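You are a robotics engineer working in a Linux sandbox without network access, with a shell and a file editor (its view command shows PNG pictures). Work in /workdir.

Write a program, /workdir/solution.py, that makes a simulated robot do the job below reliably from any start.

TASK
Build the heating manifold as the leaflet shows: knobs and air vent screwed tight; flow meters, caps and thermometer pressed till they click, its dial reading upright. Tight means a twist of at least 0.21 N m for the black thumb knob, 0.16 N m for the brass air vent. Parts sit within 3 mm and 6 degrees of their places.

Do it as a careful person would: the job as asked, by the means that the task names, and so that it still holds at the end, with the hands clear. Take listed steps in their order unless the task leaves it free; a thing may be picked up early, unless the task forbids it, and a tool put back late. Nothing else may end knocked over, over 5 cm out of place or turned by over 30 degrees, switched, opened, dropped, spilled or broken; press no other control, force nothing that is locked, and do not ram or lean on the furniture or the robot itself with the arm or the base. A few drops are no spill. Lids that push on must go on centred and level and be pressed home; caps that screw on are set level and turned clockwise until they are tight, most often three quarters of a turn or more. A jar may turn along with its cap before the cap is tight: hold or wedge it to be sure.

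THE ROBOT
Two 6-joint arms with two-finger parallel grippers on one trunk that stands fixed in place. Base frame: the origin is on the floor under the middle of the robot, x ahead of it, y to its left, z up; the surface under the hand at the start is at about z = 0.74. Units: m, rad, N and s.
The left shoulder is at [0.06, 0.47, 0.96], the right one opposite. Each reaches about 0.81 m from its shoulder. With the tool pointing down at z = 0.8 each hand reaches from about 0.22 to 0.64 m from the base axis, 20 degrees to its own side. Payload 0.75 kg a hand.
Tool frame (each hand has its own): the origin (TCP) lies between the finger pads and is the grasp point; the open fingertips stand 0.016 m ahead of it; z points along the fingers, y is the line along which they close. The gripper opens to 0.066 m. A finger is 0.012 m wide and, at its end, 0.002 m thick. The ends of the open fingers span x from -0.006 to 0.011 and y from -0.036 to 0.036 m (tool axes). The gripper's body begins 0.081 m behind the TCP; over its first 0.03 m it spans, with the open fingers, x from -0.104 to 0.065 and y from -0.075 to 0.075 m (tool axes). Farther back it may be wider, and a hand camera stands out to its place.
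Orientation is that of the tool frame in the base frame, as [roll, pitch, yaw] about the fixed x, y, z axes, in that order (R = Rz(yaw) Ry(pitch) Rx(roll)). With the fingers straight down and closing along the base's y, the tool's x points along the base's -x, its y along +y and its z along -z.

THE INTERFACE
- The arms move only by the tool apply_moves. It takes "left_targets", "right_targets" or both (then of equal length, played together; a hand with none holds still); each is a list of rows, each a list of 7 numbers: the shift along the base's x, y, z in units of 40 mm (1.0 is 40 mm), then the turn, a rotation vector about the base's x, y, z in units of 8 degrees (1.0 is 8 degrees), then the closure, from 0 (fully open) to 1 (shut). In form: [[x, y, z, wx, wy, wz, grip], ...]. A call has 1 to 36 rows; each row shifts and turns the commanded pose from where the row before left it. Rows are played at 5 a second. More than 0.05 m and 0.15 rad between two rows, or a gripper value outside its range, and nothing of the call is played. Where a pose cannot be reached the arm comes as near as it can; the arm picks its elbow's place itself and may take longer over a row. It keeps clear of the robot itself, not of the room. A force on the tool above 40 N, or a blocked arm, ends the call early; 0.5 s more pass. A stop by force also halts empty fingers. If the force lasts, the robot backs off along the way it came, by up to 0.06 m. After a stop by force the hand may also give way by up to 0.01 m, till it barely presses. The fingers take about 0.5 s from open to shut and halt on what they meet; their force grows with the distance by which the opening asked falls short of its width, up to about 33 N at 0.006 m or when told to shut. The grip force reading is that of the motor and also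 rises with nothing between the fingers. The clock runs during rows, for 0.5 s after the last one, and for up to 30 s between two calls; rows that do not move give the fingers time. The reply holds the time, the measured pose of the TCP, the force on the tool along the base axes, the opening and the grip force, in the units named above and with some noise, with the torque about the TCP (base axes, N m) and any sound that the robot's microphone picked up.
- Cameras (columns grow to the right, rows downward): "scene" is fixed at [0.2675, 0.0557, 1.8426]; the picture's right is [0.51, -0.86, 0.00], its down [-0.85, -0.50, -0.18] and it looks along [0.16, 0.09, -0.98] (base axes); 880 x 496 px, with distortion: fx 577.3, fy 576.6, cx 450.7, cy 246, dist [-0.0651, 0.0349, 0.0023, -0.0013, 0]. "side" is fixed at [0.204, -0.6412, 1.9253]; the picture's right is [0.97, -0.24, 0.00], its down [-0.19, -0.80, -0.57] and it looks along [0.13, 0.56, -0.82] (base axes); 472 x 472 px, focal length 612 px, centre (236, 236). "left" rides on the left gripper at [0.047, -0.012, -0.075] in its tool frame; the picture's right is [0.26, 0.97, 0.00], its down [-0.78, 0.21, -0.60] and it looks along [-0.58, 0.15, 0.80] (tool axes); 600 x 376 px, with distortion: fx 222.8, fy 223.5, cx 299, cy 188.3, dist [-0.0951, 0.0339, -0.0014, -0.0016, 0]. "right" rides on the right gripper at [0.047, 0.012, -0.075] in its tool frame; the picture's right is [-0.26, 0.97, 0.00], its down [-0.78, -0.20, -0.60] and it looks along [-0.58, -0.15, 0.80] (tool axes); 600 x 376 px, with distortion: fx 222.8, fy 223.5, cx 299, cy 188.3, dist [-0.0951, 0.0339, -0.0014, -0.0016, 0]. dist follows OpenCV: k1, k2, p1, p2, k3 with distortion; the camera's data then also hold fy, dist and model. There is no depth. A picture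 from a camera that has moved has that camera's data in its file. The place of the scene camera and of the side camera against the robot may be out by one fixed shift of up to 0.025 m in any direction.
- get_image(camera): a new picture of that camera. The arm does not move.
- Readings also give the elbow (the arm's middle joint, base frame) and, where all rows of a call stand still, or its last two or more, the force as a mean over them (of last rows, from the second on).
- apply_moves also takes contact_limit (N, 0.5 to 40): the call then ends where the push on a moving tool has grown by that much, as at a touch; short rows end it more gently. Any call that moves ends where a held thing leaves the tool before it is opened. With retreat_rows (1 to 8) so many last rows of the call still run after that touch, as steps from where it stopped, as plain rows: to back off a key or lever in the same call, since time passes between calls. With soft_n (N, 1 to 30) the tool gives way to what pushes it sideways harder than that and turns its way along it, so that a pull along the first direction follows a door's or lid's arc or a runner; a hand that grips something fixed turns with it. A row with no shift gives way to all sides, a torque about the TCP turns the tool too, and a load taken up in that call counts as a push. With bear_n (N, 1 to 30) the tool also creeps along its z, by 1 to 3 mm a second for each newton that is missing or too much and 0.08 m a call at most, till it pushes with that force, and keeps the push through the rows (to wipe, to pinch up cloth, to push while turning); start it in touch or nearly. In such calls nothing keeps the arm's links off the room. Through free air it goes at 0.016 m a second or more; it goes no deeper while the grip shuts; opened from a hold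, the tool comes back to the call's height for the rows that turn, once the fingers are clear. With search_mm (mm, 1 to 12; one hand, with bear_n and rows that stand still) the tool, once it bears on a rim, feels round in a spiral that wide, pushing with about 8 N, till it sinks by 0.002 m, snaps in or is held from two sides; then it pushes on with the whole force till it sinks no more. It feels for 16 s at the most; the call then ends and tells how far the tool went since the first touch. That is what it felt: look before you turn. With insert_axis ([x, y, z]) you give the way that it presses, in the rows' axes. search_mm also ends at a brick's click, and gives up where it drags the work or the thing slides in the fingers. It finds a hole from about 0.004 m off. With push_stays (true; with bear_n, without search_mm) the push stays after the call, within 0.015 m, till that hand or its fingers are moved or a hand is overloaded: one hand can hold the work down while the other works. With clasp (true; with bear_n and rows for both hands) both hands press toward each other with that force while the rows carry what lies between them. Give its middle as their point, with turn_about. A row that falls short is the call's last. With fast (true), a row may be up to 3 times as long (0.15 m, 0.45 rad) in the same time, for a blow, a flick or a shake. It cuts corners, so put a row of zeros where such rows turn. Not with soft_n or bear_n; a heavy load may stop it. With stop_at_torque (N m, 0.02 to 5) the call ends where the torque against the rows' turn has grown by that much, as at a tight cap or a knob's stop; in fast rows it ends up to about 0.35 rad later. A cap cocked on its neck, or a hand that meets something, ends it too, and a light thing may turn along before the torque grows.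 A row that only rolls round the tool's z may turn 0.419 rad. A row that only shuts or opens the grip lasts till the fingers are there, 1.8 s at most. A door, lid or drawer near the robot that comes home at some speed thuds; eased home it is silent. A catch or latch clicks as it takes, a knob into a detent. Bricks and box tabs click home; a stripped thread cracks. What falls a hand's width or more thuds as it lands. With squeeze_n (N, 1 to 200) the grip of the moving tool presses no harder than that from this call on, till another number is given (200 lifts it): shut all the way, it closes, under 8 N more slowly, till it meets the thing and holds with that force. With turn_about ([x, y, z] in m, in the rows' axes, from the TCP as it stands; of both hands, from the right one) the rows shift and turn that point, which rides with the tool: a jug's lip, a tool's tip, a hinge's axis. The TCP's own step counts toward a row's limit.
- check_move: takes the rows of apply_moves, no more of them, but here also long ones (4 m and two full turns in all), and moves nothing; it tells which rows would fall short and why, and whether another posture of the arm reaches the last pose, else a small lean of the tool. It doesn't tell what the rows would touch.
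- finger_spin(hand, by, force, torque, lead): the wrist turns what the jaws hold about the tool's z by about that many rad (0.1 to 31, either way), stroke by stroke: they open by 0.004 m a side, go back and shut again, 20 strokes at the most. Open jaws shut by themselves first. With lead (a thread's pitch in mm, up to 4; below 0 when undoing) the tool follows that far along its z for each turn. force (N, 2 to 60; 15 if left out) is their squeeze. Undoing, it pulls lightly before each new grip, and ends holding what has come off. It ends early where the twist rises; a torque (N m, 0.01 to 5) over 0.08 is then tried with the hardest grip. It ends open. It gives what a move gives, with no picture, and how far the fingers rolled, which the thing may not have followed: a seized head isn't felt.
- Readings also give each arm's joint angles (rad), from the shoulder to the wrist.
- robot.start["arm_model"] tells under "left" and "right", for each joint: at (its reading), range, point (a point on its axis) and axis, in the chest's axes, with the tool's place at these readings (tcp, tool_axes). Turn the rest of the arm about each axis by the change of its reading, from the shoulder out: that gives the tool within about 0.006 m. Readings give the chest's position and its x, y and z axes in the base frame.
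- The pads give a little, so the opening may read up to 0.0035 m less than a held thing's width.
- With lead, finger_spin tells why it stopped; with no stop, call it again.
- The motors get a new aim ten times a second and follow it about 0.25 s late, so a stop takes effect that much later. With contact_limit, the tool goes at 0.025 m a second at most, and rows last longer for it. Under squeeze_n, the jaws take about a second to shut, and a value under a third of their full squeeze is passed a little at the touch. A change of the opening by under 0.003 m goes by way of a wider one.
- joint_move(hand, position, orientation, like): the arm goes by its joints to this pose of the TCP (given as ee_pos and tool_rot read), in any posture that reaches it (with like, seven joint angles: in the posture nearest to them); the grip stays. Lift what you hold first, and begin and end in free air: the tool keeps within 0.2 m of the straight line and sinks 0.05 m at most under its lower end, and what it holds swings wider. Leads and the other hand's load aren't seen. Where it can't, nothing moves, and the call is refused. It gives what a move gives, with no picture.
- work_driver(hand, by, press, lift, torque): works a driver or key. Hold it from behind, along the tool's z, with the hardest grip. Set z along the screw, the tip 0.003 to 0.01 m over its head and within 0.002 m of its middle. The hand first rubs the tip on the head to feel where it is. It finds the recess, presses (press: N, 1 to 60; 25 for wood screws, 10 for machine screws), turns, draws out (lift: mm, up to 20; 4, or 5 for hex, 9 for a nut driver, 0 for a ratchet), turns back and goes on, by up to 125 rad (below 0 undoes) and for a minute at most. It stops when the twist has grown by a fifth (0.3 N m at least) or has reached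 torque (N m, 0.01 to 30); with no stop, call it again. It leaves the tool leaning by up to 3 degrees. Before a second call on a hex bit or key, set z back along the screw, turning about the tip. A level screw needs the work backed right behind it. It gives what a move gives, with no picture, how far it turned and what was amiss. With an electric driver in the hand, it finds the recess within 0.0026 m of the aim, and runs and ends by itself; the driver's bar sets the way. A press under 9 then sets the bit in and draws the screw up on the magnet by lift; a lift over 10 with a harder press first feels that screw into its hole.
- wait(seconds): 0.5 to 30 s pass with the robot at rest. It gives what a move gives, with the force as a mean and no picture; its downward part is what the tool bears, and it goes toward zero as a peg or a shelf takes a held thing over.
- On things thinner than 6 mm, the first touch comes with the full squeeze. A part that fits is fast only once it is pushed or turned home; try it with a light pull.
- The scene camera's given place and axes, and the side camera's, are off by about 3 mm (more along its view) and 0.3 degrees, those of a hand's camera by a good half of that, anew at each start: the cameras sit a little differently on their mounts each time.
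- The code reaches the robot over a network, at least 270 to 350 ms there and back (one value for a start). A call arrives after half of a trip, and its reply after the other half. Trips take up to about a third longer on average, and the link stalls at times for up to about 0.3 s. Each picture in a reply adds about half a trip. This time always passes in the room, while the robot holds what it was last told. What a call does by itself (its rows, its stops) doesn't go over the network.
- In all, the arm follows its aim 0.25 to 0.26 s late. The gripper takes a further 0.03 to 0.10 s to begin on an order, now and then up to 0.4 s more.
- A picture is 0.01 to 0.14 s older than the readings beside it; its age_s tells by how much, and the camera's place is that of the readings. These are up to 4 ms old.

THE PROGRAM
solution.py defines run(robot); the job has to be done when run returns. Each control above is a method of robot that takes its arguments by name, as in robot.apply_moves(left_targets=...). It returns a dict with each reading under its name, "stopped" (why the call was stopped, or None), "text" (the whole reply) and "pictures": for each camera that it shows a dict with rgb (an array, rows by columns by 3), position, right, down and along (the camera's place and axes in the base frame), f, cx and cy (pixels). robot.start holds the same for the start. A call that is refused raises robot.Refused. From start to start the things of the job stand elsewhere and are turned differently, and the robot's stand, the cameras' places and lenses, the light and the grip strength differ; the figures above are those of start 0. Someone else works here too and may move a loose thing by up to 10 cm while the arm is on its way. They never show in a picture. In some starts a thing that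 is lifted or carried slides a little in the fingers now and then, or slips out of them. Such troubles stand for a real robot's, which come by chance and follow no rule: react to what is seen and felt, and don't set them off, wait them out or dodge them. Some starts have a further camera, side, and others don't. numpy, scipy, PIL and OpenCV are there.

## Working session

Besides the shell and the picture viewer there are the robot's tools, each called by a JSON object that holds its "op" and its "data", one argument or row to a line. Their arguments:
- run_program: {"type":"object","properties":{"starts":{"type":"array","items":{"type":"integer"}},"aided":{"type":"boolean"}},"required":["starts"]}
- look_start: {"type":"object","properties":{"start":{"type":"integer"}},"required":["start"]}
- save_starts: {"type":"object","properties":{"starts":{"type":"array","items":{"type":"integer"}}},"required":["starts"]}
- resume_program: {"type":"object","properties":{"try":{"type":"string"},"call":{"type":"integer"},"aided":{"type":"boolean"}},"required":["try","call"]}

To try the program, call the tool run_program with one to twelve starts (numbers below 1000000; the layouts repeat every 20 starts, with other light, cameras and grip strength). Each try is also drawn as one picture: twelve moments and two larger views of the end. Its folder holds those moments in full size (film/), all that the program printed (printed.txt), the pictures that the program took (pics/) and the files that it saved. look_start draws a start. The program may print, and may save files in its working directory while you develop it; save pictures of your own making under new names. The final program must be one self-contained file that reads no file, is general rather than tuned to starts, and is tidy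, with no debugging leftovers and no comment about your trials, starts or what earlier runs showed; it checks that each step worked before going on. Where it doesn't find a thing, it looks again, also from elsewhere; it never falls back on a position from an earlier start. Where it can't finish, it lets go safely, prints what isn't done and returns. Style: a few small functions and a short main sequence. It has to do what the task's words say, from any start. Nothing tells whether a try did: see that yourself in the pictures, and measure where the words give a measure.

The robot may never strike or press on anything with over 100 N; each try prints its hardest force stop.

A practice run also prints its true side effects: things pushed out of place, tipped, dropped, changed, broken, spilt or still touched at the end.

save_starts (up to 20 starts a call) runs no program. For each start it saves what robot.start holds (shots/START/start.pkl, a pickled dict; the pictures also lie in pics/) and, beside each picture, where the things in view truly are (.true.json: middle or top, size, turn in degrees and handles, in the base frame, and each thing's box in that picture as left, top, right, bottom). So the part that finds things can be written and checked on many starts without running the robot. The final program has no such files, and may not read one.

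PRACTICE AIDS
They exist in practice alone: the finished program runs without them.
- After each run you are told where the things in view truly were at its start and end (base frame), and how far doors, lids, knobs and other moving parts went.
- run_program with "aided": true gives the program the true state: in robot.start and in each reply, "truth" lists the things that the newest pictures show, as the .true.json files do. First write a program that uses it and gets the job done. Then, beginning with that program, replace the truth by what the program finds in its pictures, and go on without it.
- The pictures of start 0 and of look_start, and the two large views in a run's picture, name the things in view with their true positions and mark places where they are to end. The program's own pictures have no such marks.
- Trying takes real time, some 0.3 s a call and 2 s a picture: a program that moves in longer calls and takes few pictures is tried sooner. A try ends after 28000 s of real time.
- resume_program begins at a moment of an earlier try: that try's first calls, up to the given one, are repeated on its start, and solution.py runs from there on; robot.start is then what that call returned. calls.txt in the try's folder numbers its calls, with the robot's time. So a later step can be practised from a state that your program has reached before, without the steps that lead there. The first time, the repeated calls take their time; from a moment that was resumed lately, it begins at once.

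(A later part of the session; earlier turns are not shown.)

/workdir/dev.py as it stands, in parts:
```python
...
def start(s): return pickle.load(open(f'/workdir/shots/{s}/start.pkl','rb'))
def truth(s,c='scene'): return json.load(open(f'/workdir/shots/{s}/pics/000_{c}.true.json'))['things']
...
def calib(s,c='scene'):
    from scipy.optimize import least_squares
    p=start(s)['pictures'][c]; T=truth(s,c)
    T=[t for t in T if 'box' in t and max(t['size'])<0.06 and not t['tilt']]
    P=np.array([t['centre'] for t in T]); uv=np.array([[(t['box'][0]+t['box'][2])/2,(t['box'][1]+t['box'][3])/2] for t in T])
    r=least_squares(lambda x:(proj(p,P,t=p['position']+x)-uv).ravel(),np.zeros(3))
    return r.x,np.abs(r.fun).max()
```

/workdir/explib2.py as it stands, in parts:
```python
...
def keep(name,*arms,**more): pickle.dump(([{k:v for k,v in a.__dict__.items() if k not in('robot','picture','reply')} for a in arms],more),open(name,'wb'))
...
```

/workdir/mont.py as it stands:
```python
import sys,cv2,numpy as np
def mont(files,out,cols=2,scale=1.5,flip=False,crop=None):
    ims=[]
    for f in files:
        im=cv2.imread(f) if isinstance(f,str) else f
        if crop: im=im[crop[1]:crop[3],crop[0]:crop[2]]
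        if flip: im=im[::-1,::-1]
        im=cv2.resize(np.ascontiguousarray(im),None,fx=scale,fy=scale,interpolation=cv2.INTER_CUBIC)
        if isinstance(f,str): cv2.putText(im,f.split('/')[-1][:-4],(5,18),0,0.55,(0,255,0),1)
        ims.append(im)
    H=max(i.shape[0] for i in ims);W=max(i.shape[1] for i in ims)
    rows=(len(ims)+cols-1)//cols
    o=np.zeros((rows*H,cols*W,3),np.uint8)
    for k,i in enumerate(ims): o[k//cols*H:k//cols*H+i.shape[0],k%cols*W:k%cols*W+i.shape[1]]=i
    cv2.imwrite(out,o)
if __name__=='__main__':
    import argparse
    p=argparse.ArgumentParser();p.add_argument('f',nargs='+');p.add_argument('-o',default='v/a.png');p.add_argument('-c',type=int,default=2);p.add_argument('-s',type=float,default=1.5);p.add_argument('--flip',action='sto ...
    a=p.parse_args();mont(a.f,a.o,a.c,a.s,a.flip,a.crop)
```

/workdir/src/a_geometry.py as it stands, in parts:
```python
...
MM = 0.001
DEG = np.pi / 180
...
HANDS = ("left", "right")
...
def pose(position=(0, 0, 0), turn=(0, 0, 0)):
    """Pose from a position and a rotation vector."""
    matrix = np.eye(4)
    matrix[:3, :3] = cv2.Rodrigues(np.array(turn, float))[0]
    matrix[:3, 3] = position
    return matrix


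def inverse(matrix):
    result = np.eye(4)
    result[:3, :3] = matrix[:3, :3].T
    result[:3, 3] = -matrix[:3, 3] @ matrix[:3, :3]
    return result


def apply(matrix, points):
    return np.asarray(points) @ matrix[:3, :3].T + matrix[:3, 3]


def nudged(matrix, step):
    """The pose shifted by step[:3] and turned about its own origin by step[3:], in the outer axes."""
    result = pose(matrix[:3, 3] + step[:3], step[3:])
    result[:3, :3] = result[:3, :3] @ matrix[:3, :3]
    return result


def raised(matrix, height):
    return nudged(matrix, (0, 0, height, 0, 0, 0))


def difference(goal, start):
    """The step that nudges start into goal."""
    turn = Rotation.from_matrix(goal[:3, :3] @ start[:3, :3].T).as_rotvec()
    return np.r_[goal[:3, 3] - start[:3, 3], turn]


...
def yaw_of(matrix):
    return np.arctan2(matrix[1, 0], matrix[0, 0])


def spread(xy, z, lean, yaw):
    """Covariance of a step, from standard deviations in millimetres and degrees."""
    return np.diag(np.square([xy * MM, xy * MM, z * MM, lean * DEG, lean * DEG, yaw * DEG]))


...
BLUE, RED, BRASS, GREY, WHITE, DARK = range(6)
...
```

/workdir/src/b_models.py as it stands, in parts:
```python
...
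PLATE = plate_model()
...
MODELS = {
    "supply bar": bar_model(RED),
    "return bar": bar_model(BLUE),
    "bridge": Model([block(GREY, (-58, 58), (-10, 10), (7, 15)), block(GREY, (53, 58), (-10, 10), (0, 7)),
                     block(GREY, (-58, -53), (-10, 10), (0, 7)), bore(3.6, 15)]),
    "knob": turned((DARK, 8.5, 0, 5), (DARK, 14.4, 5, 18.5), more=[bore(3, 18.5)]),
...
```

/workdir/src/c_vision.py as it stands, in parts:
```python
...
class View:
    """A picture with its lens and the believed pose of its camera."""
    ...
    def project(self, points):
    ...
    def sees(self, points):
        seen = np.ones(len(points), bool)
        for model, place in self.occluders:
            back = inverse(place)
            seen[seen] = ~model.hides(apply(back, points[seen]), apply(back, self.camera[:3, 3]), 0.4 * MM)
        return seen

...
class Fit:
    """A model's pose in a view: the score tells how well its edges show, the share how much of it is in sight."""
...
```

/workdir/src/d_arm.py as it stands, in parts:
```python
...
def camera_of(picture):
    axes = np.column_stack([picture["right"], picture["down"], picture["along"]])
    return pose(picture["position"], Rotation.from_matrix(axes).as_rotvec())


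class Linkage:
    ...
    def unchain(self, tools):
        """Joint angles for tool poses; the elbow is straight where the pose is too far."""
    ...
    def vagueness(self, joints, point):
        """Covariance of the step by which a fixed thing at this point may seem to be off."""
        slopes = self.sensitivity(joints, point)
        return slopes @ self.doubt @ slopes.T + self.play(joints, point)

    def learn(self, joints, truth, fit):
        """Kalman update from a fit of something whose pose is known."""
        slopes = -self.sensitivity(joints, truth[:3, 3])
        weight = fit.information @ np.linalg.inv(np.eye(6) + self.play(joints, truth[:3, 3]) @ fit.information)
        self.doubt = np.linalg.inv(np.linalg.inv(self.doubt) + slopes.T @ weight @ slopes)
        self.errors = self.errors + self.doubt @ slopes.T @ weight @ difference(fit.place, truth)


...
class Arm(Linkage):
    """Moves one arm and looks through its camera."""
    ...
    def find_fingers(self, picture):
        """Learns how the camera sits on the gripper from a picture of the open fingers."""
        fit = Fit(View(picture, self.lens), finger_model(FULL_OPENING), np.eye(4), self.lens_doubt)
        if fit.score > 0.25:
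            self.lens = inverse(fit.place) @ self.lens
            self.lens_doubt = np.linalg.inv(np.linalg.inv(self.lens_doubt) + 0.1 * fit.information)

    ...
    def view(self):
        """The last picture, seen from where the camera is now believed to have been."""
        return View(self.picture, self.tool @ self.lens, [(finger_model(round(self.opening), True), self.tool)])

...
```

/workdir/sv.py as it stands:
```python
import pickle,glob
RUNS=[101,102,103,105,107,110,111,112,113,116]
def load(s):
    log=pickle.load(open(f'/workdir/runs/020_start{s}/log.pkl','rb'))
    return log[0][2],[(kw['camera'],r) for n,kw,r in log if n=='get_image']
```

```bash
cd /workdir; cat > dev2.py <<'E'
exec(open('/workdir/core.py').read())
import sv,time,os
class Fake:
    def __init__(s,st): s.start=st
def rough_plate(s):
    return None
def tour_views(s,verbose=False):
    f=f'/workdir/v/views{s}.pkl'
    st,L=sv.load(s);p=L[0][1]['pictures']['scene'];V=View(p,camera_of(p));best=None
    for xy in((.477,.05),(.527,.10)):
        ft=Fit(V,PLATE,pose((*xy,.74)),spread(14,14,.3,1))
        if best is None or ft.score>best.score: best=ft
    PL=pose((*best.place[:2,3],.74),(0,0,yaw_of(best.place)));V.camera=raised(V.camera,.74-best.place[2,3])
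    if verbose: print(s,'plate',best.score,best.place[:3,3])
    out=[V]
    for h in HANDS:
        a=Arm(Fake(st),h);keep=[]
        for c,r in L:
            if c!=h: continue
            a.picture=r['pictures'][h];a.joints=a.unchain(camera_of(a.picture)@inverse(a.mount));a.find_fingers(a.picture);keep.append((a.picture,a.joints))
        for k in (2,4,3,5,1,0):
            if k>=len(keep): continue
            a.picture,a.joints=keep[k]
            ft=Fit(a.view(),PLATE,PL,a.vagueness(a.joints,PL[:3,3]))
            if verbose: print('  ',h,k,'%.2f %.2f'%(ft.score,ft.share),(difference(ft.place,PL)/[MM,MM,MM,DEG,DEG,DEG]).round(1))
            if ft.score>.4 and ft.share>.3: a.learn(a.joints,PL,ft)
        for a.picture,a.joints in keep:
            v=a.view();v.doubt=a.vagueness(a.joints,apply(a.tool,(0,0,.15)));out.append(v)
    return out,PL,L[0][1]['truth']
E
cat > /tmp/a.py <<'E'
exec(open('dev2.py').read())
for s in sv.RUNS:
    t=time.time();vs,PL,tr=tour_views(s,True);print(time.time()-t,[round(np.sqrt(v.doubt[0,0]+v.doubt[1,1])*1000,1) for v in vs[1:]])
E
python3 - < /tmp/a.py
```

```text
101 plate 0.6439864268521808 [0.47150998 0.04197641 0.75277374]
   left 2 0.64 0.68 [11.3  2.4  4.1 -0.3 -1.8  0.2]
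   left 4 0.55 0.73 [-0.5  0.7  1.7 -0.2 -0.1  0. ]
   left 3 0.59 1.00 [-1.9 -0.  -0.8 -0.3  0.4 -0.2]
   left 5 0.56 0.59 [ 1.4  0.9  1.7 -0.1 -0.3 -0.1]
   left 1 0.44 0.15 [ 0.5 -0.9 -0.3 -0.1  0.1  0. ]
   left 0 0.00 0.00 [0. 0. 0. 0. 0. 0.]
   right 2 0.67 0.85 [ 5.5  6.7 -2.4 -0.6 -0.4  0.3]
   right 4 0.62 0.83 [ 1.3 -0.7  0.9 -0.  -0.2 -0.1]
   right 3 0.68 0.99 [-1.   0.9  0.1  0.  -0.   0. ]
   right 1 0.74 0.25 [-1.8  0.6 -0.4  0.1  0.2  0.1]
   right 0 0.61 0.45 [-1.1  0.8 -0.7 -0.   0.1  0.1]
2.557645797729492 [np.float64(2.9), np.float64(2.6), np.float64(2.0), np.float64(2.2), np.float64(2.2), np.float64(2.2), np.float64(2.4), np.float64(2.4), np.float64(2.1), np.float64(2.2), np.float64(2.2)]
102 plate 0.6792716649832331 [0.46431734 0.06307396 0.7471063 ]
   left 2 0.59 0.70 [  8.5  -6.3 -10.6   1.1   1.5  -0.4]
   left 4 0.55 0.79 [-0.2  1.5  4.8 -0.1  0.5 -0.2]
   left 3 0.57 0.99 [-1.1 -1.8  1.7 -0.7  0.3 -0.3]
   left 5 0.56 0.61 [ 2.5 -0.9  2.5 -0.2 -0.3 -0.2]
   left 1 0.64 0.09 [-2.3 -2.3  0.8 -0.2  0.3 -0. ]
   left 0 0.00 0.00 [0. 0. 0. 0. 0. 0.]
   right 2 0.69 0.81 [ 9.8  0.7  8.8  2.9 -0.6  1.2]
   right 4 0.65 0.83 [ 1.3  0.7  1.8  0.1 -0.3  0. ]
   right 3 0.68 0.99 [-1.7  0.2 -0.5  0.1  0.2 -0.1]
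   right 1 0.74 0.24 [-4.3  0.9 -1.3  0.   0.4  0.1]
   right 0 0.65 0.42 [-2.1  2.2 -0.   0.1  0.1  0.1]
2.512275218963623 [np.float64(2.8), np.float64(2.6), np.float64(2.0), np.float64(2.2), np.float64(2.2), np.float64(2.1), np.float64(2.4), np.float64(2.4), np.float64(2.1), np.float64(2.3), np.float64(2.2)]
103 plate 0.5083196478055261 [0.53441373 0.05673787 0.74967248]
   left 2 0.71 0.70 [ -7.8 -18.3  10.2  -2.2  -0.9  -0.8]
   left 4 0.70 0.63 [ 1.   1.2 -0.6  0.1 -0.2  0.1]
   left 3 0.70 0.97 [-0.8 -1.1  2.1 -0.6 -0.  -0.2]
   left 5 0.73 0.55 [ 1.7 -0.5  1.   0.  -0.2 -0.1]
   left 1 0.79 0.07 [-3.  -2.5  1.4 -0.2  0.2 -0.1]
   left 0 0.00 0.00 [0. 0. 0. 0. 0. 0.]
   right 2 0.65 0.98 [-13.  -16.   -7.7   3.3   4.4  -5.4]
   right 4 0.58 0.73 [ 3.8 -3.1 -0.5 -0.4 -0.2 -0.2]
   right 3 0.61 0.98 [ 0.7 -0.6  1.3  0.2 -0.2  0.2]
   right 1 0.59 0.27 [-1.9  3.6  2.4  0.4  0.   0.1]
   right 0 0.53 0.53 [ 0.1  0.3 -0.6  0.   0.  -0. ]
2.2922208309173584 [np.float64(2.9), np.float64(2.7), np.float64(2.0), np.float64(2.2), np.float64(2.2), np.float64(2.2), np.float64(2.4), np.float64(2.5), np.float64(2.1), np.float64(2.3), np.float64(2.1)]
105 plate 0.7033668051840485 [0.47404745 0.04776443 0.74401315]
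   left 2 0.54 0.70 [ 1.   4.3 -2.3 -1.3  1.7  1.5]
   left 4 0.50 0.80 [-1.   2.4  0.9 -0.1  0.9 -0.3]
   left 3 0.54 0.99 [ 0.  -0.9  2.9 -0.9  0.2 -0.1]
   left 5 0.48 0.65 [ 2.3 -0.4  1.6 -0.1 -0.3 -0.2]
   left 1 0.60 0.07 [-1.6 -4.4  3.3 -0.4  0.1 -0. ]
   left 0 0.00 0.00 [0. 0. 0. 0. 0. 0.]
   right 2 0.59 0.82 [ 2.9  7.9  3.2  1.2 -0.4  0.5]
   right 4 0.49 0.83 [ 0.3 -0.4  0.7  0.  -0.1  0.1]
   right 3 0.59 0.99 [-0.5  1.  -0.2  0.2 -0.1 -0.1]
   right 1 0.66 0.25 [-1.9  0.4 -1.5 -0.   0.2  0.1]
   right 0 0.57 0.43 [-0.2  0.4 -0.7 -0.  -0.   0.1]
2.345505952835083 [np.float64(2.8), np.float64(2.6), np.float64(2.0), np.float64(2.2), np.float64(2.2), np.float64(2.1), np.float64(2.4), np.float64(2.4), np.float64(2.1), np.float64(2.2), np.float64(2.2)]
107 plate 0.7210184751987374 [0.49003343 0.03830834 0.74758874]
   left 2 0.68 0.70 [-11.1   6.7   0.8   0.1  -1.5  -0.4]
   left 4 0.64 0.79 [-0.2  1.9  0.9  0.  -0.1 -0. ]
   left 3 0.66 1.00 [-2.8  0.1  0.5 -0.4  0.3 -0.3]
   left 5 0.68 0.60 [ 1.8 -0.7  2.3 -0.2 -0.3 -0.1]
   left 1 0.68 0.14 [ 0.7 -0.6 -0.8 -0.   0.1  0.1]
   left 0 0.00 0.00 [0. 0. 0. 0. 0. 0.]
   right 2 0.75 0.85 [-12.7  13.8  -0.1   1.1   0.1  -1.3]
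   right 4 0.72 0.82 [ 1.8 -1.6  0.3 -0.2 -0.2 -0.1]
   right 3 0.71 0.99 [-1.9  0.7  0.5  0.1  0.1  0. ]
   right 1 0.75 0.27 [-0.8  1.5  1.2  0.2 -0.   0. ]
   right 0 0.66 0.46 [ 0.1  0.8  0.3  0.1 -0.   0. ]
2.3592329025268555 [np.float64(2.8), np.float64(2.6), np.float64(2.0), np.float64(2.2), np.float64(2.2), np.float64(2.1), np.float64(2.4), np.float64(2.4), np.float64(2.1), np.float64(2.2), np.float64(2.2)]
110 plate 0.6965660625339709 [0.46941724 0.05196071 0.7550108 ]
   left 2 0.56 0.70 [ 7.9  1.4 -2.7 -1.5  2.7  3.1]
   left 4 0.54 0.78 [-0.4  0.9  3.4 -0.3  0.6 -0.2]
   left 3 0.54 0.99 [-1.8  0.  -0.5 -0.6  0.4 -0.1]
   left 5 0.50 0.60 [ 1.8 -2.3  3.1 -0.4 -0.3 -0.2]
   left 1 0.59 0.10 [-3.2 -0.2 -1.5  0.   0.5 -0. ]
   left 0 0.00 0.00 [0. 0. 0. 0. 0. 0.]
   right 2 0.66 0.86 [ 9.8 -4.9 -3.2  0.1  0.4 -1.4]
   right 4 0.61 0.81 [ 1.4 -0.3  1.2  0.1 -0.4 -0.1]
   right 3 0.65 0.99 [-0.3  1.6  0.4  0.  -0.  -0.1]
   right 1 0.68 0.27 [-1.7  1.7  1.1  0.2  0.   0.1]
   right 0 0.61 0.47 [-0.2  0.1 -1.4 -0.1  0.1  0.1]
2.3479974269866943 [np.float64(2.9), np.float64(2.6), np.float64(2.0), np.float64(2.2), np.float64(2.2), np.float64(2.2), np.float64(2.4), np.float64(2.4), np.float64(2.1), np.float64(2.2), np.float64(2.2)]
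111 plate 0.609881351973269 [0.48192983 0.04200758 0.75105009]
   left 2 0.62 0.69 [-4.2  4.2  1.9 -0.6 -0.3  0.3]
   left 4 0.62 0.76 [ 0.   1.6  0.6 -0.2  0.1  0.1]
   left 3 0.60 1.00 [-2.6  0.6 -0.4 -0.4  0.4 -0.2]
   left 5 0.61 0.61 [ 1.7  0.3  1.6 -0.2 -0.2 -0.1]
   left 1 0.65 0.10 [ 0.2 -0.9 -0.4 -0.1  0.1  0.1]
   left 0 0.00 0.00 [0. 0. 0. 0. 0. 0.]
   right 2 0.57 0.86 [-5.3 -0.6 -6.1 -0.9  1.6 -1.4]
   right 4 0.49 0.84 [ 1.2 -0.8  1.8  0.1  0.  -0. ]
   right 3 0.54 0.99 [-2.6 -0.3 -1.8 -0.   0.1  0.1]
   right 1 0.59 0.27 [-1.2 -1.5 -2.2 -0.2  0.1  0.2]
   right 0 0.53 0.47 [ 0.5  1.3  0.5  0.  -0.1  0.2]
2.4077069759368896 [np.float64(2.8), np.float64(2.6), np.float64(2.0), np.float64(2.2), np.float64(2.2), np.float64(2.1), np.float64(2.4), np.float64(2.5), np.float64(2.1), np.float64(2.2), np.float64(2.2)]
112 plate 0.7516301092227446 [0.49246041 0.05473785 0.75446683]
   left 2 0.61 0.69 [-16.7 -12.9   4.9  -1.8   0.3   0.5]
   left 4 0.58 0.78 [-0.2  1.6 -0.  -0.1  0.5 -0. ]
   left 3 0.55 1.00 [-3.2  1.  -1.  -0.5  0.2 -0.2]
   left 5 0.61 0.64 [ 1.6 -2.1  2.3 -0.3 -0.2 -0.1]
   left 1 0.29 0.07 [-5.6  0.9 -2.3  0.1  0.6 -0.1]
   left 0 0.00 0.00 [0. 0. 0. 0. 0. 0.]
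   right 2 0.62 0.80 [-19.7   6.4   3.6   0.3  -1.9   4.2]
   right 4 0.55 0.84 [ 0.7  1.6  0.6  0.2 -0.3  0.1]
   right 3 0.60 0.99 [-1.5  0.6  0.4  0.2 -0.2  0. ]
   right 1 0.63 0.23 [-1.2  1.  -0.9  0.   0.1  0.2]
   right 0 0.56 0.41 [-0.2  2.4  0.5  0.2  0.   0.1]
2.326836585998535 [np.float64(2.8), np.float64(2.6), np.float64(2.0), np.float64(2.2), np.float64(2.2), np.float64(2.1), np.float64(2.4), np.float64(2.4), np.float64(2.1), np.float64(2.2), np.float64(2.2)]
113 plate 0.7478626921871362 [0.52312618 0.05316288 0.74729893]
   left 2 0.68 0.74 [ 2.8 -7.8  5.1 -2.5  0.8  0.6]
   left 4 0.70 0.63 [ 1.9  1.2  0.3  0.1 -0.1  0.1]
   left 3 0.64 0.97 [-0.9 -1.4  2.5 -0.6  0.  -0.2]
   left 5 0.73 0.53 [ 1.5 -0.5  0.8 -0.  -0.2 -0.1]
   left 1 0.76 0.05 [-3.8 -3.1  1.7 -0.2  0.3 -0.1]
   left 0 0.00 0.00 [0. 0. 0. 0. 0. 0.]
   right 2 0.65 0.95 [ -0.8 -11.7  -6.3   0.6   2.9  -1.1]
   right 4 0.62 0.71 [ 2.1  0.6  2.2  0.1 -0.3 -0. ]
   right 3 0.62 0.98 [-2.1 -0.2 -2.  -0.1  0.2  0.2]
   right 1 0.65 0.26 [-3.9  0.2 -1.8 -0.   0.3  0.1]
   right 0 0.61 0.50 [-1.8  2.6 -0.5  0.   0.1  0.2]
2.353559732437134 [np.float64(2.9), np.float64(2.7), np.float64(2.0), np.float64(2.2), np.float64(2.2), np.float64(2.2), np.float64(2.4), np.float64(2.5), np.float64(2.1), np.float64(2.2), np.float64(2.2)]
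116 plate 0.743818125895345 [0.453712   0.05314133 0.7478592 ]
   left 2 0.73 0.69 [21.1 -5.7 -0.7  0.3 -1.  -1.5]
   left 4 0.68 0.78 [ 1.   0.7  3.7 -0.3  0.  -0.1]
   left 3 0.67 0.99 [-1.7  0.8 -1.2 -0.2  0.5 -0.2]
   left 5 0.70 0.64 [ 1.1  0.7  1.3 -0.2 -0.1 -0. ]
   left 1 0.58 0.11 [-1.8 -2.1  0.8 -0.2  0.2 -0. ]
   left 0 0.00 0.00 [0. 0. 0. 0. 0. 0.]
   right 2 0.59 0.84 [21.2 -3.7 -1.3  0.9  1.5 -0.8]
   right 4 0.51 0.83 [ 0.6  0.3  1.6  0.3 -0.1  0.1]
   right 3 0.58 0.99 [-0.8  1.2 -0.1  0.2 -0.1 -0. ]
   right 1 0.61 0.24 [-2.5  0.2 -1.1  0.   0.3  0.1]
   right 0 0.54 0.44 [-0.6  1.2 -0.2 -0.   0.   0.2]
2.3665659427642822 [np.float64(2.8), np.float64(2.6), np.float64(2.0), np.float64(2.2), np.float64(2.2), np.float64(2.1), np.float64(2.4), np.float64(2.4), np.float64(2.1), np.float64(2.2), np.float64(2.2)]
```

```bash
cd /workdir; cat >> dev2.py <<'E'
KIND={'red-banded supply bar':'supply bar','blue-banded return bar':'return bar','clamp bridge':'bridge','brass valve insert':'insert','black thumb knob':'knob','flow meter':'flow meter','blue valve cap':'cap'}
def true_things(tr):
    out=[]
    for t in tr:
        k=KIND.get(t['name'])
        if not k: continue
        c=np.array(t['centre']);y=0
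        if 'bar' in k: y=(t['yaw']+90)*DEG;c[:2]+=.0075*np.array([np.cos(y),np.sin(y)])
        if k=='bridge': y=(t['yaw']-90)*DEG
        out.append((k,pose((*c[:2],t['foot_top_z'][0]),(0,0,y)),t['tilt'],c))
    return out
def paint(canvas,project,model,place):
    solids=[(colour,apply(place,np.vstack(rings)*MM)) for colour,*rings in model.solids]
    for colour,corners in sorted(solids,key=lambda s:s[1][:,2].max()):
        cv2.fillConvexPoly(canvas,cv2.convexHull((project(corners)*16).astype(np.int32)),colour,shift=4)
E
cat > /tmp/a.py <<'E'
exec(open('dev2.py').read())
import dev
for s in range(0,20,2):
    p=start(s)['pictures']['scene'];V=View(p,camera_of(p));best=max((Fit(V,PLATE,pose((*xy,.74)),spread(14,14,.3,1)) for xy in((.477,.05),(.527,.10),(.527,.05))),key=lambda f:f.score)
    print(s,'%.2f'%best.score,(best.place[:3,3]*1000).round(1),(dev.calib(s)[0]*1000).round(1),(best.place[:3,3]*1000+dev.calib(s)[0]*1000).round(1))
E
python3 - < /tmp/a.py
```

```text
0 0.64 [537.2  97.  750.8] [-11.4   4.2  -9.4] [525.8 101.2 741.5]
2 0.65 [488.5  31.4 751.8] [-13.   19.5 -10. ] [475.6  50.9 741.8]
4 0.47 [491.8  45.2 726.2] [-11.7  13.1  -8.5] [480.2  58.3 717.7]
6 0.52 [485.6  37.7 746.9] [-9.6 14.5 -6.8] [476.   52.1 740.1]
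8 0.54 [457.7  45.9 753.6] [ 17.2   4.6 -10.5] [475.   50.5 743.1]
10 0.64 [461.7  55.5 750. ] [ 15.1  -4.7 -10. ] [476.8  50.8 740. ]
12 0.50 [493.6  63.6 744.3] [-15.5 -12.5  -7.9] [478.1  51.1 736.4]
14 0.60 [531.6  85.2 745.4] [-6.  15.8 -6.2] [525.6 101.1 739.2]
16 0.48 [461.3  68.  745.3] [ 13.4 -17.6  -2.3] [474.7  50.4 743. ]
18 0.65 [536.2  53.1 748.3] [-10.4  -2.3  -6. ] [525.7  50.8 742.3]
```

```bash
cd /workdir; cat > /tmp/a.py <<'E'
exec(open('dev2.py').read())
data={}
for s in sv.RUNS:
    vs,PL,tr=tour_views(s);off=None
    things=true_things(tr);true_pl=np.array([.476 if PL[0,3]<.505 else .526,.0505])
    off=PL[:2,3]-true_pl
    gx,gy=np.meshgrid(np.arange(.24,.66,.01),np.arange(-.28,.55,.01));G=np.stack([gx,gy,0*gx+.74],-1).reshape(-1,3)
    for vi,v in enumerate(vs):
        px=v.project(G);ok=((px>3)&(px<v.size-4)).all(1)&v.sees(G);px=px[ok].astype(int)
        b=v.logs[px[:,1],px[:,0]];med=np.median(b,0);key='scene' if vi==0 else 'hand'
        if vi in(0,1,3,5): print(s,vi,np.exp(med).round()-14,(med[:2]-med[1:]).round(2),end=' | ')
        data.setdefault((key,'all'),[]).append(b[::3]-med)
        items=[(PLATE,PL,'plate')]+[(MODELS[k],nudged(T,np.r_[off,0,0,0,0]),k) for k,T,tilt,c in things if not tilt]
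        for m,T,k in items:
            p=v.project(T[:3,3])
            if not((p>10)&(p<v.size-10)).all(): continue
            if vi and np.linalg.norm(T[:3,3]-v.camera[:3,3])>.36: continue
            f=Fit(v,m,T,spread(3,1,.2,.5))
            if f.score<.45 or f.share<.9-.4*(k=='plate' or 'bar' in k): continue
            lab=np.full(v.rgb.shape[:2],9,np.uint8);paint(lab,v.project,m,f.place)
            for c in range(6):
                mk=cv2.erode((lab==c).astype(np.uint8),np.ones((3,3),np.uint8))>0
                x=v.logs[mk]-med
                if len(x): data.setdefault((key,k,c),[]).append(x[np.random.randint(0,len(x),30)])
    print()
pickle.dump({k:np.vstack(v) for k,v in data.items()},open('v/col.pkl','wb'))
E
python3 - < /tmp/a.py; cat plot.py | head -30
```

```text
101 0 [120.  96.  75.] [0.2  0.21] | 101 1 [133.  97.  69.] [0.28 0.29] | 101 3 [125.  93.  70.] [0.26 0.24] | 101 5 [105.  80.  61.] [0.24 0.23] | 
102 0 [171. 139.  96.] [0.19 0.33] | 102 1 [152. 112.  78.] [0.28 0.31] | 102 3 [138. 102.  74.] [0.27 0.28] | 102 5 [130.  98.  77.] [0.25 0.21] | 
103 0 [153. 123.  91.] [0.2  0.26] | 103 1 [160. 121.  87.] [0.25 0.29] | 103 3 [121.  92.  75.] [0.24 0.17] | 103 5 [134. 106.  82.] [0.21 0.22] | 
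105 0 [144. 116.  88.] [0.2  0.24] | 105 1 [160. 119.  82.] [0.27 0.33] | 105 3 [145. 112.  81.] [0.23 0.28] | 105 5 [118.  91.  69.] [0.23 0.24] | 
107 0 [120.  98.  75.] [0.18 0.23] | 107 1 [133.  96.  65.] [0.29 0.33] | 107 3 [121.  89.  64.] [0.27 0.28] | 107 5 [134. 101.  73.] [0.25 0.28] | 
110 0 [149. 119.  89.] [0.2  0.26] | 110 1 [159. 118.  76.] [0.27 0.38] | 110 3 [156. 115.  80.] [0.28 0.32] | 110 5 [124.  94.  67.] [0.25 0.29] | 
111 0 [115.  87.  62.] [0.24 0.28] | 111 1 [121.  87.  58.] [0.29 0.34] | 111 3 [130.  94.  68.] [0.29 0.28] | 111 5 [121.  89.  64.] [0.27 0.28] | 
112 0 [128.  95.  68.] [0.26 0.29] | 112 1 [149. 114.  79.] [0.24 0.32] | 112 3 [123.  93.  69.] [0.25 0.25] | 112 5 [130. 102.  77.] [0.22 0.24] | 
113 0 [128.  91.  69.] [0.3  0.24] | 113 1 [148. 108.  73.] [0.28 0.34] | 113 3 [110.  81.  61.] [0.27 0.24] | 113 5 [122.  94.  70.] [0.23 0.25] | 
116 0 [138. 120. 100.] [0.13 0.16] | 116 1 [145. 114.  87.] [0.22 0.24] | 116 3 [123.  98.  79.] [0.2  0.19] | 116 5 [112.  90.  75.] [0.19 0.16] | 
import cv2,numpy as np
def plot(series,w=600,h=400,title=''):
    im=np.full((h,w,3),255,np.uint8);X=np.concatenate([s[0] for s in series]);Y=np.concatenate([s[1] for s in series])
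    x0,x1,y0,y1=X.min(),X.max(),Y.min(),Y.max();C=[(255,0,0),(0,0,255),(0,160,0),(200,0,200),(0,140,200),(90,90,90)]
    for k,(x,y) in enumerate(series):
        p=np.c_[20+(np.array(x)-x0)/(x1-x0+1e-12)*(w-40),h-20-(np.array(y)-y0)/(y1-y0+1e-12)*(h-50)].astype(np.int32)
        cv2.polylines(im,[p],False,C[k%6],1,cv2.LINE_AA)
        for q in p: cv2.circle(im,tuple(map(int,q)),2,C[k%6],-1)
    cv2.putText(im,'%s x %.3g..%.3g y %.3g..%.3g'%(title,x0,x1,y0,y1),(5,18),0,0.5,(0,0,0));return im
```

```bash
cd /workdir; cat > /tmp/a.py <<'E'
import pickle,numpy as np,cv2
from mont import mont
D=pickle.load(open('v/col.pkl','rb'));N='BLUE RED BRASS GREY WHITE DARK'.split()
C={('cap',0):(255,0,0),('flow meter',1):(0,0,255),('insert',2):(0,190,230),('supply bar',2):(0,120,120),('bridge',3):(255,0,255),('supply bar',3):(200,120,200),('flow meter',4):(255,200,0),('knob',5):(0,0,0),('plate',5):(0,160,0)}
ims=[]
for key in('scene','hand'):
  for mode in(0,1):
    im=np.full((520,760,3),255,np.uint8)
    def xy(x): return (np.c_[380+(x[:,0]-x[:,1])*380,300-(x[:,1]-x[:,2])*230] if mode==0 else np.c_[480+(x[:,0]-x[:,2])*250,200-x.mean(1)*200]).astype(int)
    for p in xy(D[key,'all'][:6000]): cv2.circle(im,tuple(map(int,p)),0,(170,170,170),-1)
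    for (k,c),col in C.items():
        x=D.get((key,k,c))
        if x is None: continue
        for p in xy(x[np.random.randint(0,len(x),500)]): cv2.circle(im,tuple(map(int,p)),1,col,-1)
    o=(380,300) if mode==0 else(480,200);s=(380,230) if mode==0 else(250,200)
    for t in np.arange(-1.5,1.6,.5):
        cv2.line(im,(int(o[0]+t*s[0]),0),(int(o[0]+t*s[0]),520),(210,210,210) if t else(0,0,0));cv2.line(im,(0,int(o[1]-t*s[1])),(760,int(o[1]-t*s[1])),(210,210,210) if t else(0,0,0))
    cv2.putText(im,key+(' u,v' if mode==0 else ' warmth,light'),(5,18),0,.6,(0,0,0));ims.append(im)
mont(ims,'v/a.png',2,1)
E
python3 - < /tmp/a.py
```

```text
(no output)
```

View /workdir/v/a.png

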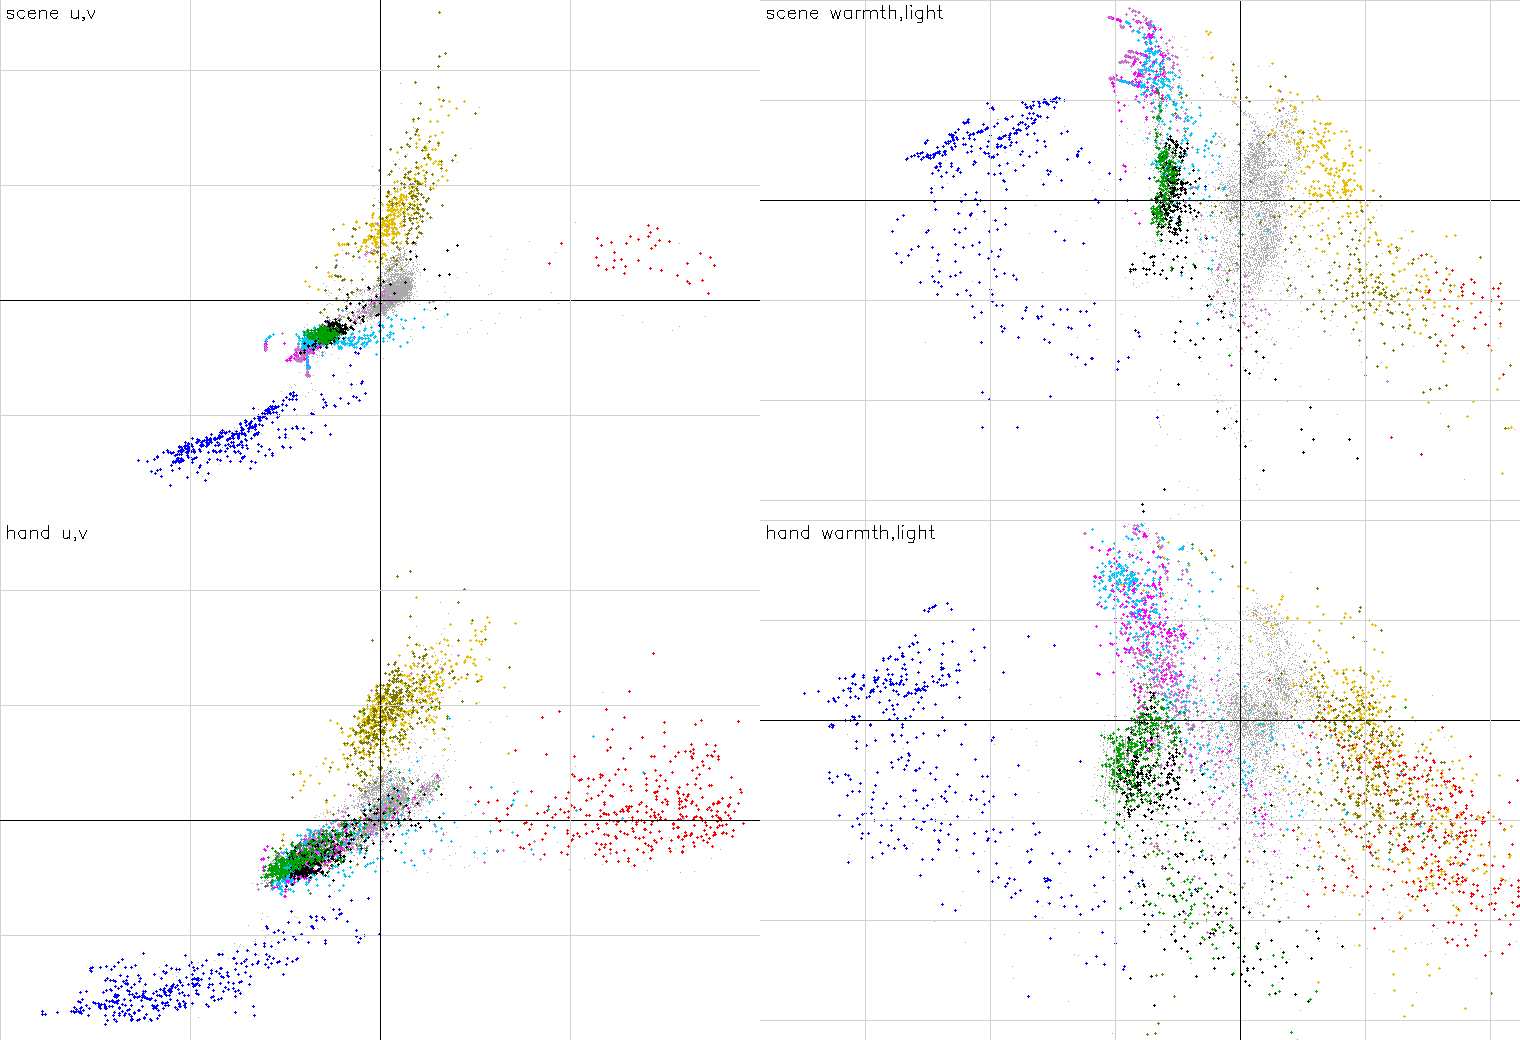

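```bash
cd /workdir; cat > /tmp/a.py <<'E'
from dev import *
for s in range(20):
    T=truth(s)
    print(s,[(t['name'].split()[-1],t['centre'],t['yaw'],t['tilt'],t['foot_top_z']) for t in T if t['tilt'] or t['foot_top_z'][0]>0.7405])
E
python3 - < /tmp/a.py; cat > /tmp/b.py <<'E'
exec(open('dev2.py').read())
from mont import mont
ims=[]
for s,pt in((111,None),(102,None),(110,None),(112,None),(113,None),(107,None),(116,None)):
    vs,PL,tr=tour_views(s)
    for k,T,tilt,c in true_things(tr):
        if tilt or T[2,3]>.7405:
            c=c+np.r_[PL[:2,3]-[.476 if PL[0,3]<.505 else .526,.0505],0]
            best=sorted([v for v in vs[1:] if v.sees(c[None])[0] and ((v.project(c)>40)&(v.project(c)<v.size-40)).all()],key=lambda v:np.linalg.norm(v.camera[:3,3]-c))[:2]
            for v in best:
                x,y=v.project(c).astype(int);im=np.ascontiguousarray(v.rgb[y-40:y+40,x-40:x+40,::-1]);cv2.putText(im,str(s),(2,8),0,.3,(0,255,0));ims.append(im)
mont(ims,'v/a.png',8,2.5)
E
python3 - < /tmp/b.py
```

```text
0 []
1 []
2 []
3 [('meter', [0.38, 0.409, 0.75], -14.0, 95, [0.732, 0.767])]
4 []
5 [('meter', [0.538, 0.404, 0.75], 2.0, 95, [0.736, 0.764])]
6 []
7 []
8 []
9 []
10 [('meter', [0.257, 0.4, 0.75], 170.0, 95, [0.732, 0.767])]
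11 [('meter', [0.372, 0.087, 0.761], -18.0, 53, [0.734, 0.789])]
12 []
13 [('insert', [0.484, 0.265, 0.761], -90.0, 0, [0.746, 0.775])]
14 []
15 []
16 [('insert', [0.568, 0.301, 0.749], 87.0, 74, [0.735, 0.764]), ('meter', [0.597, 0.362, 0.75], -71.0, 95, [0.736, 0.764])]
17 []
18 []
19 []
```

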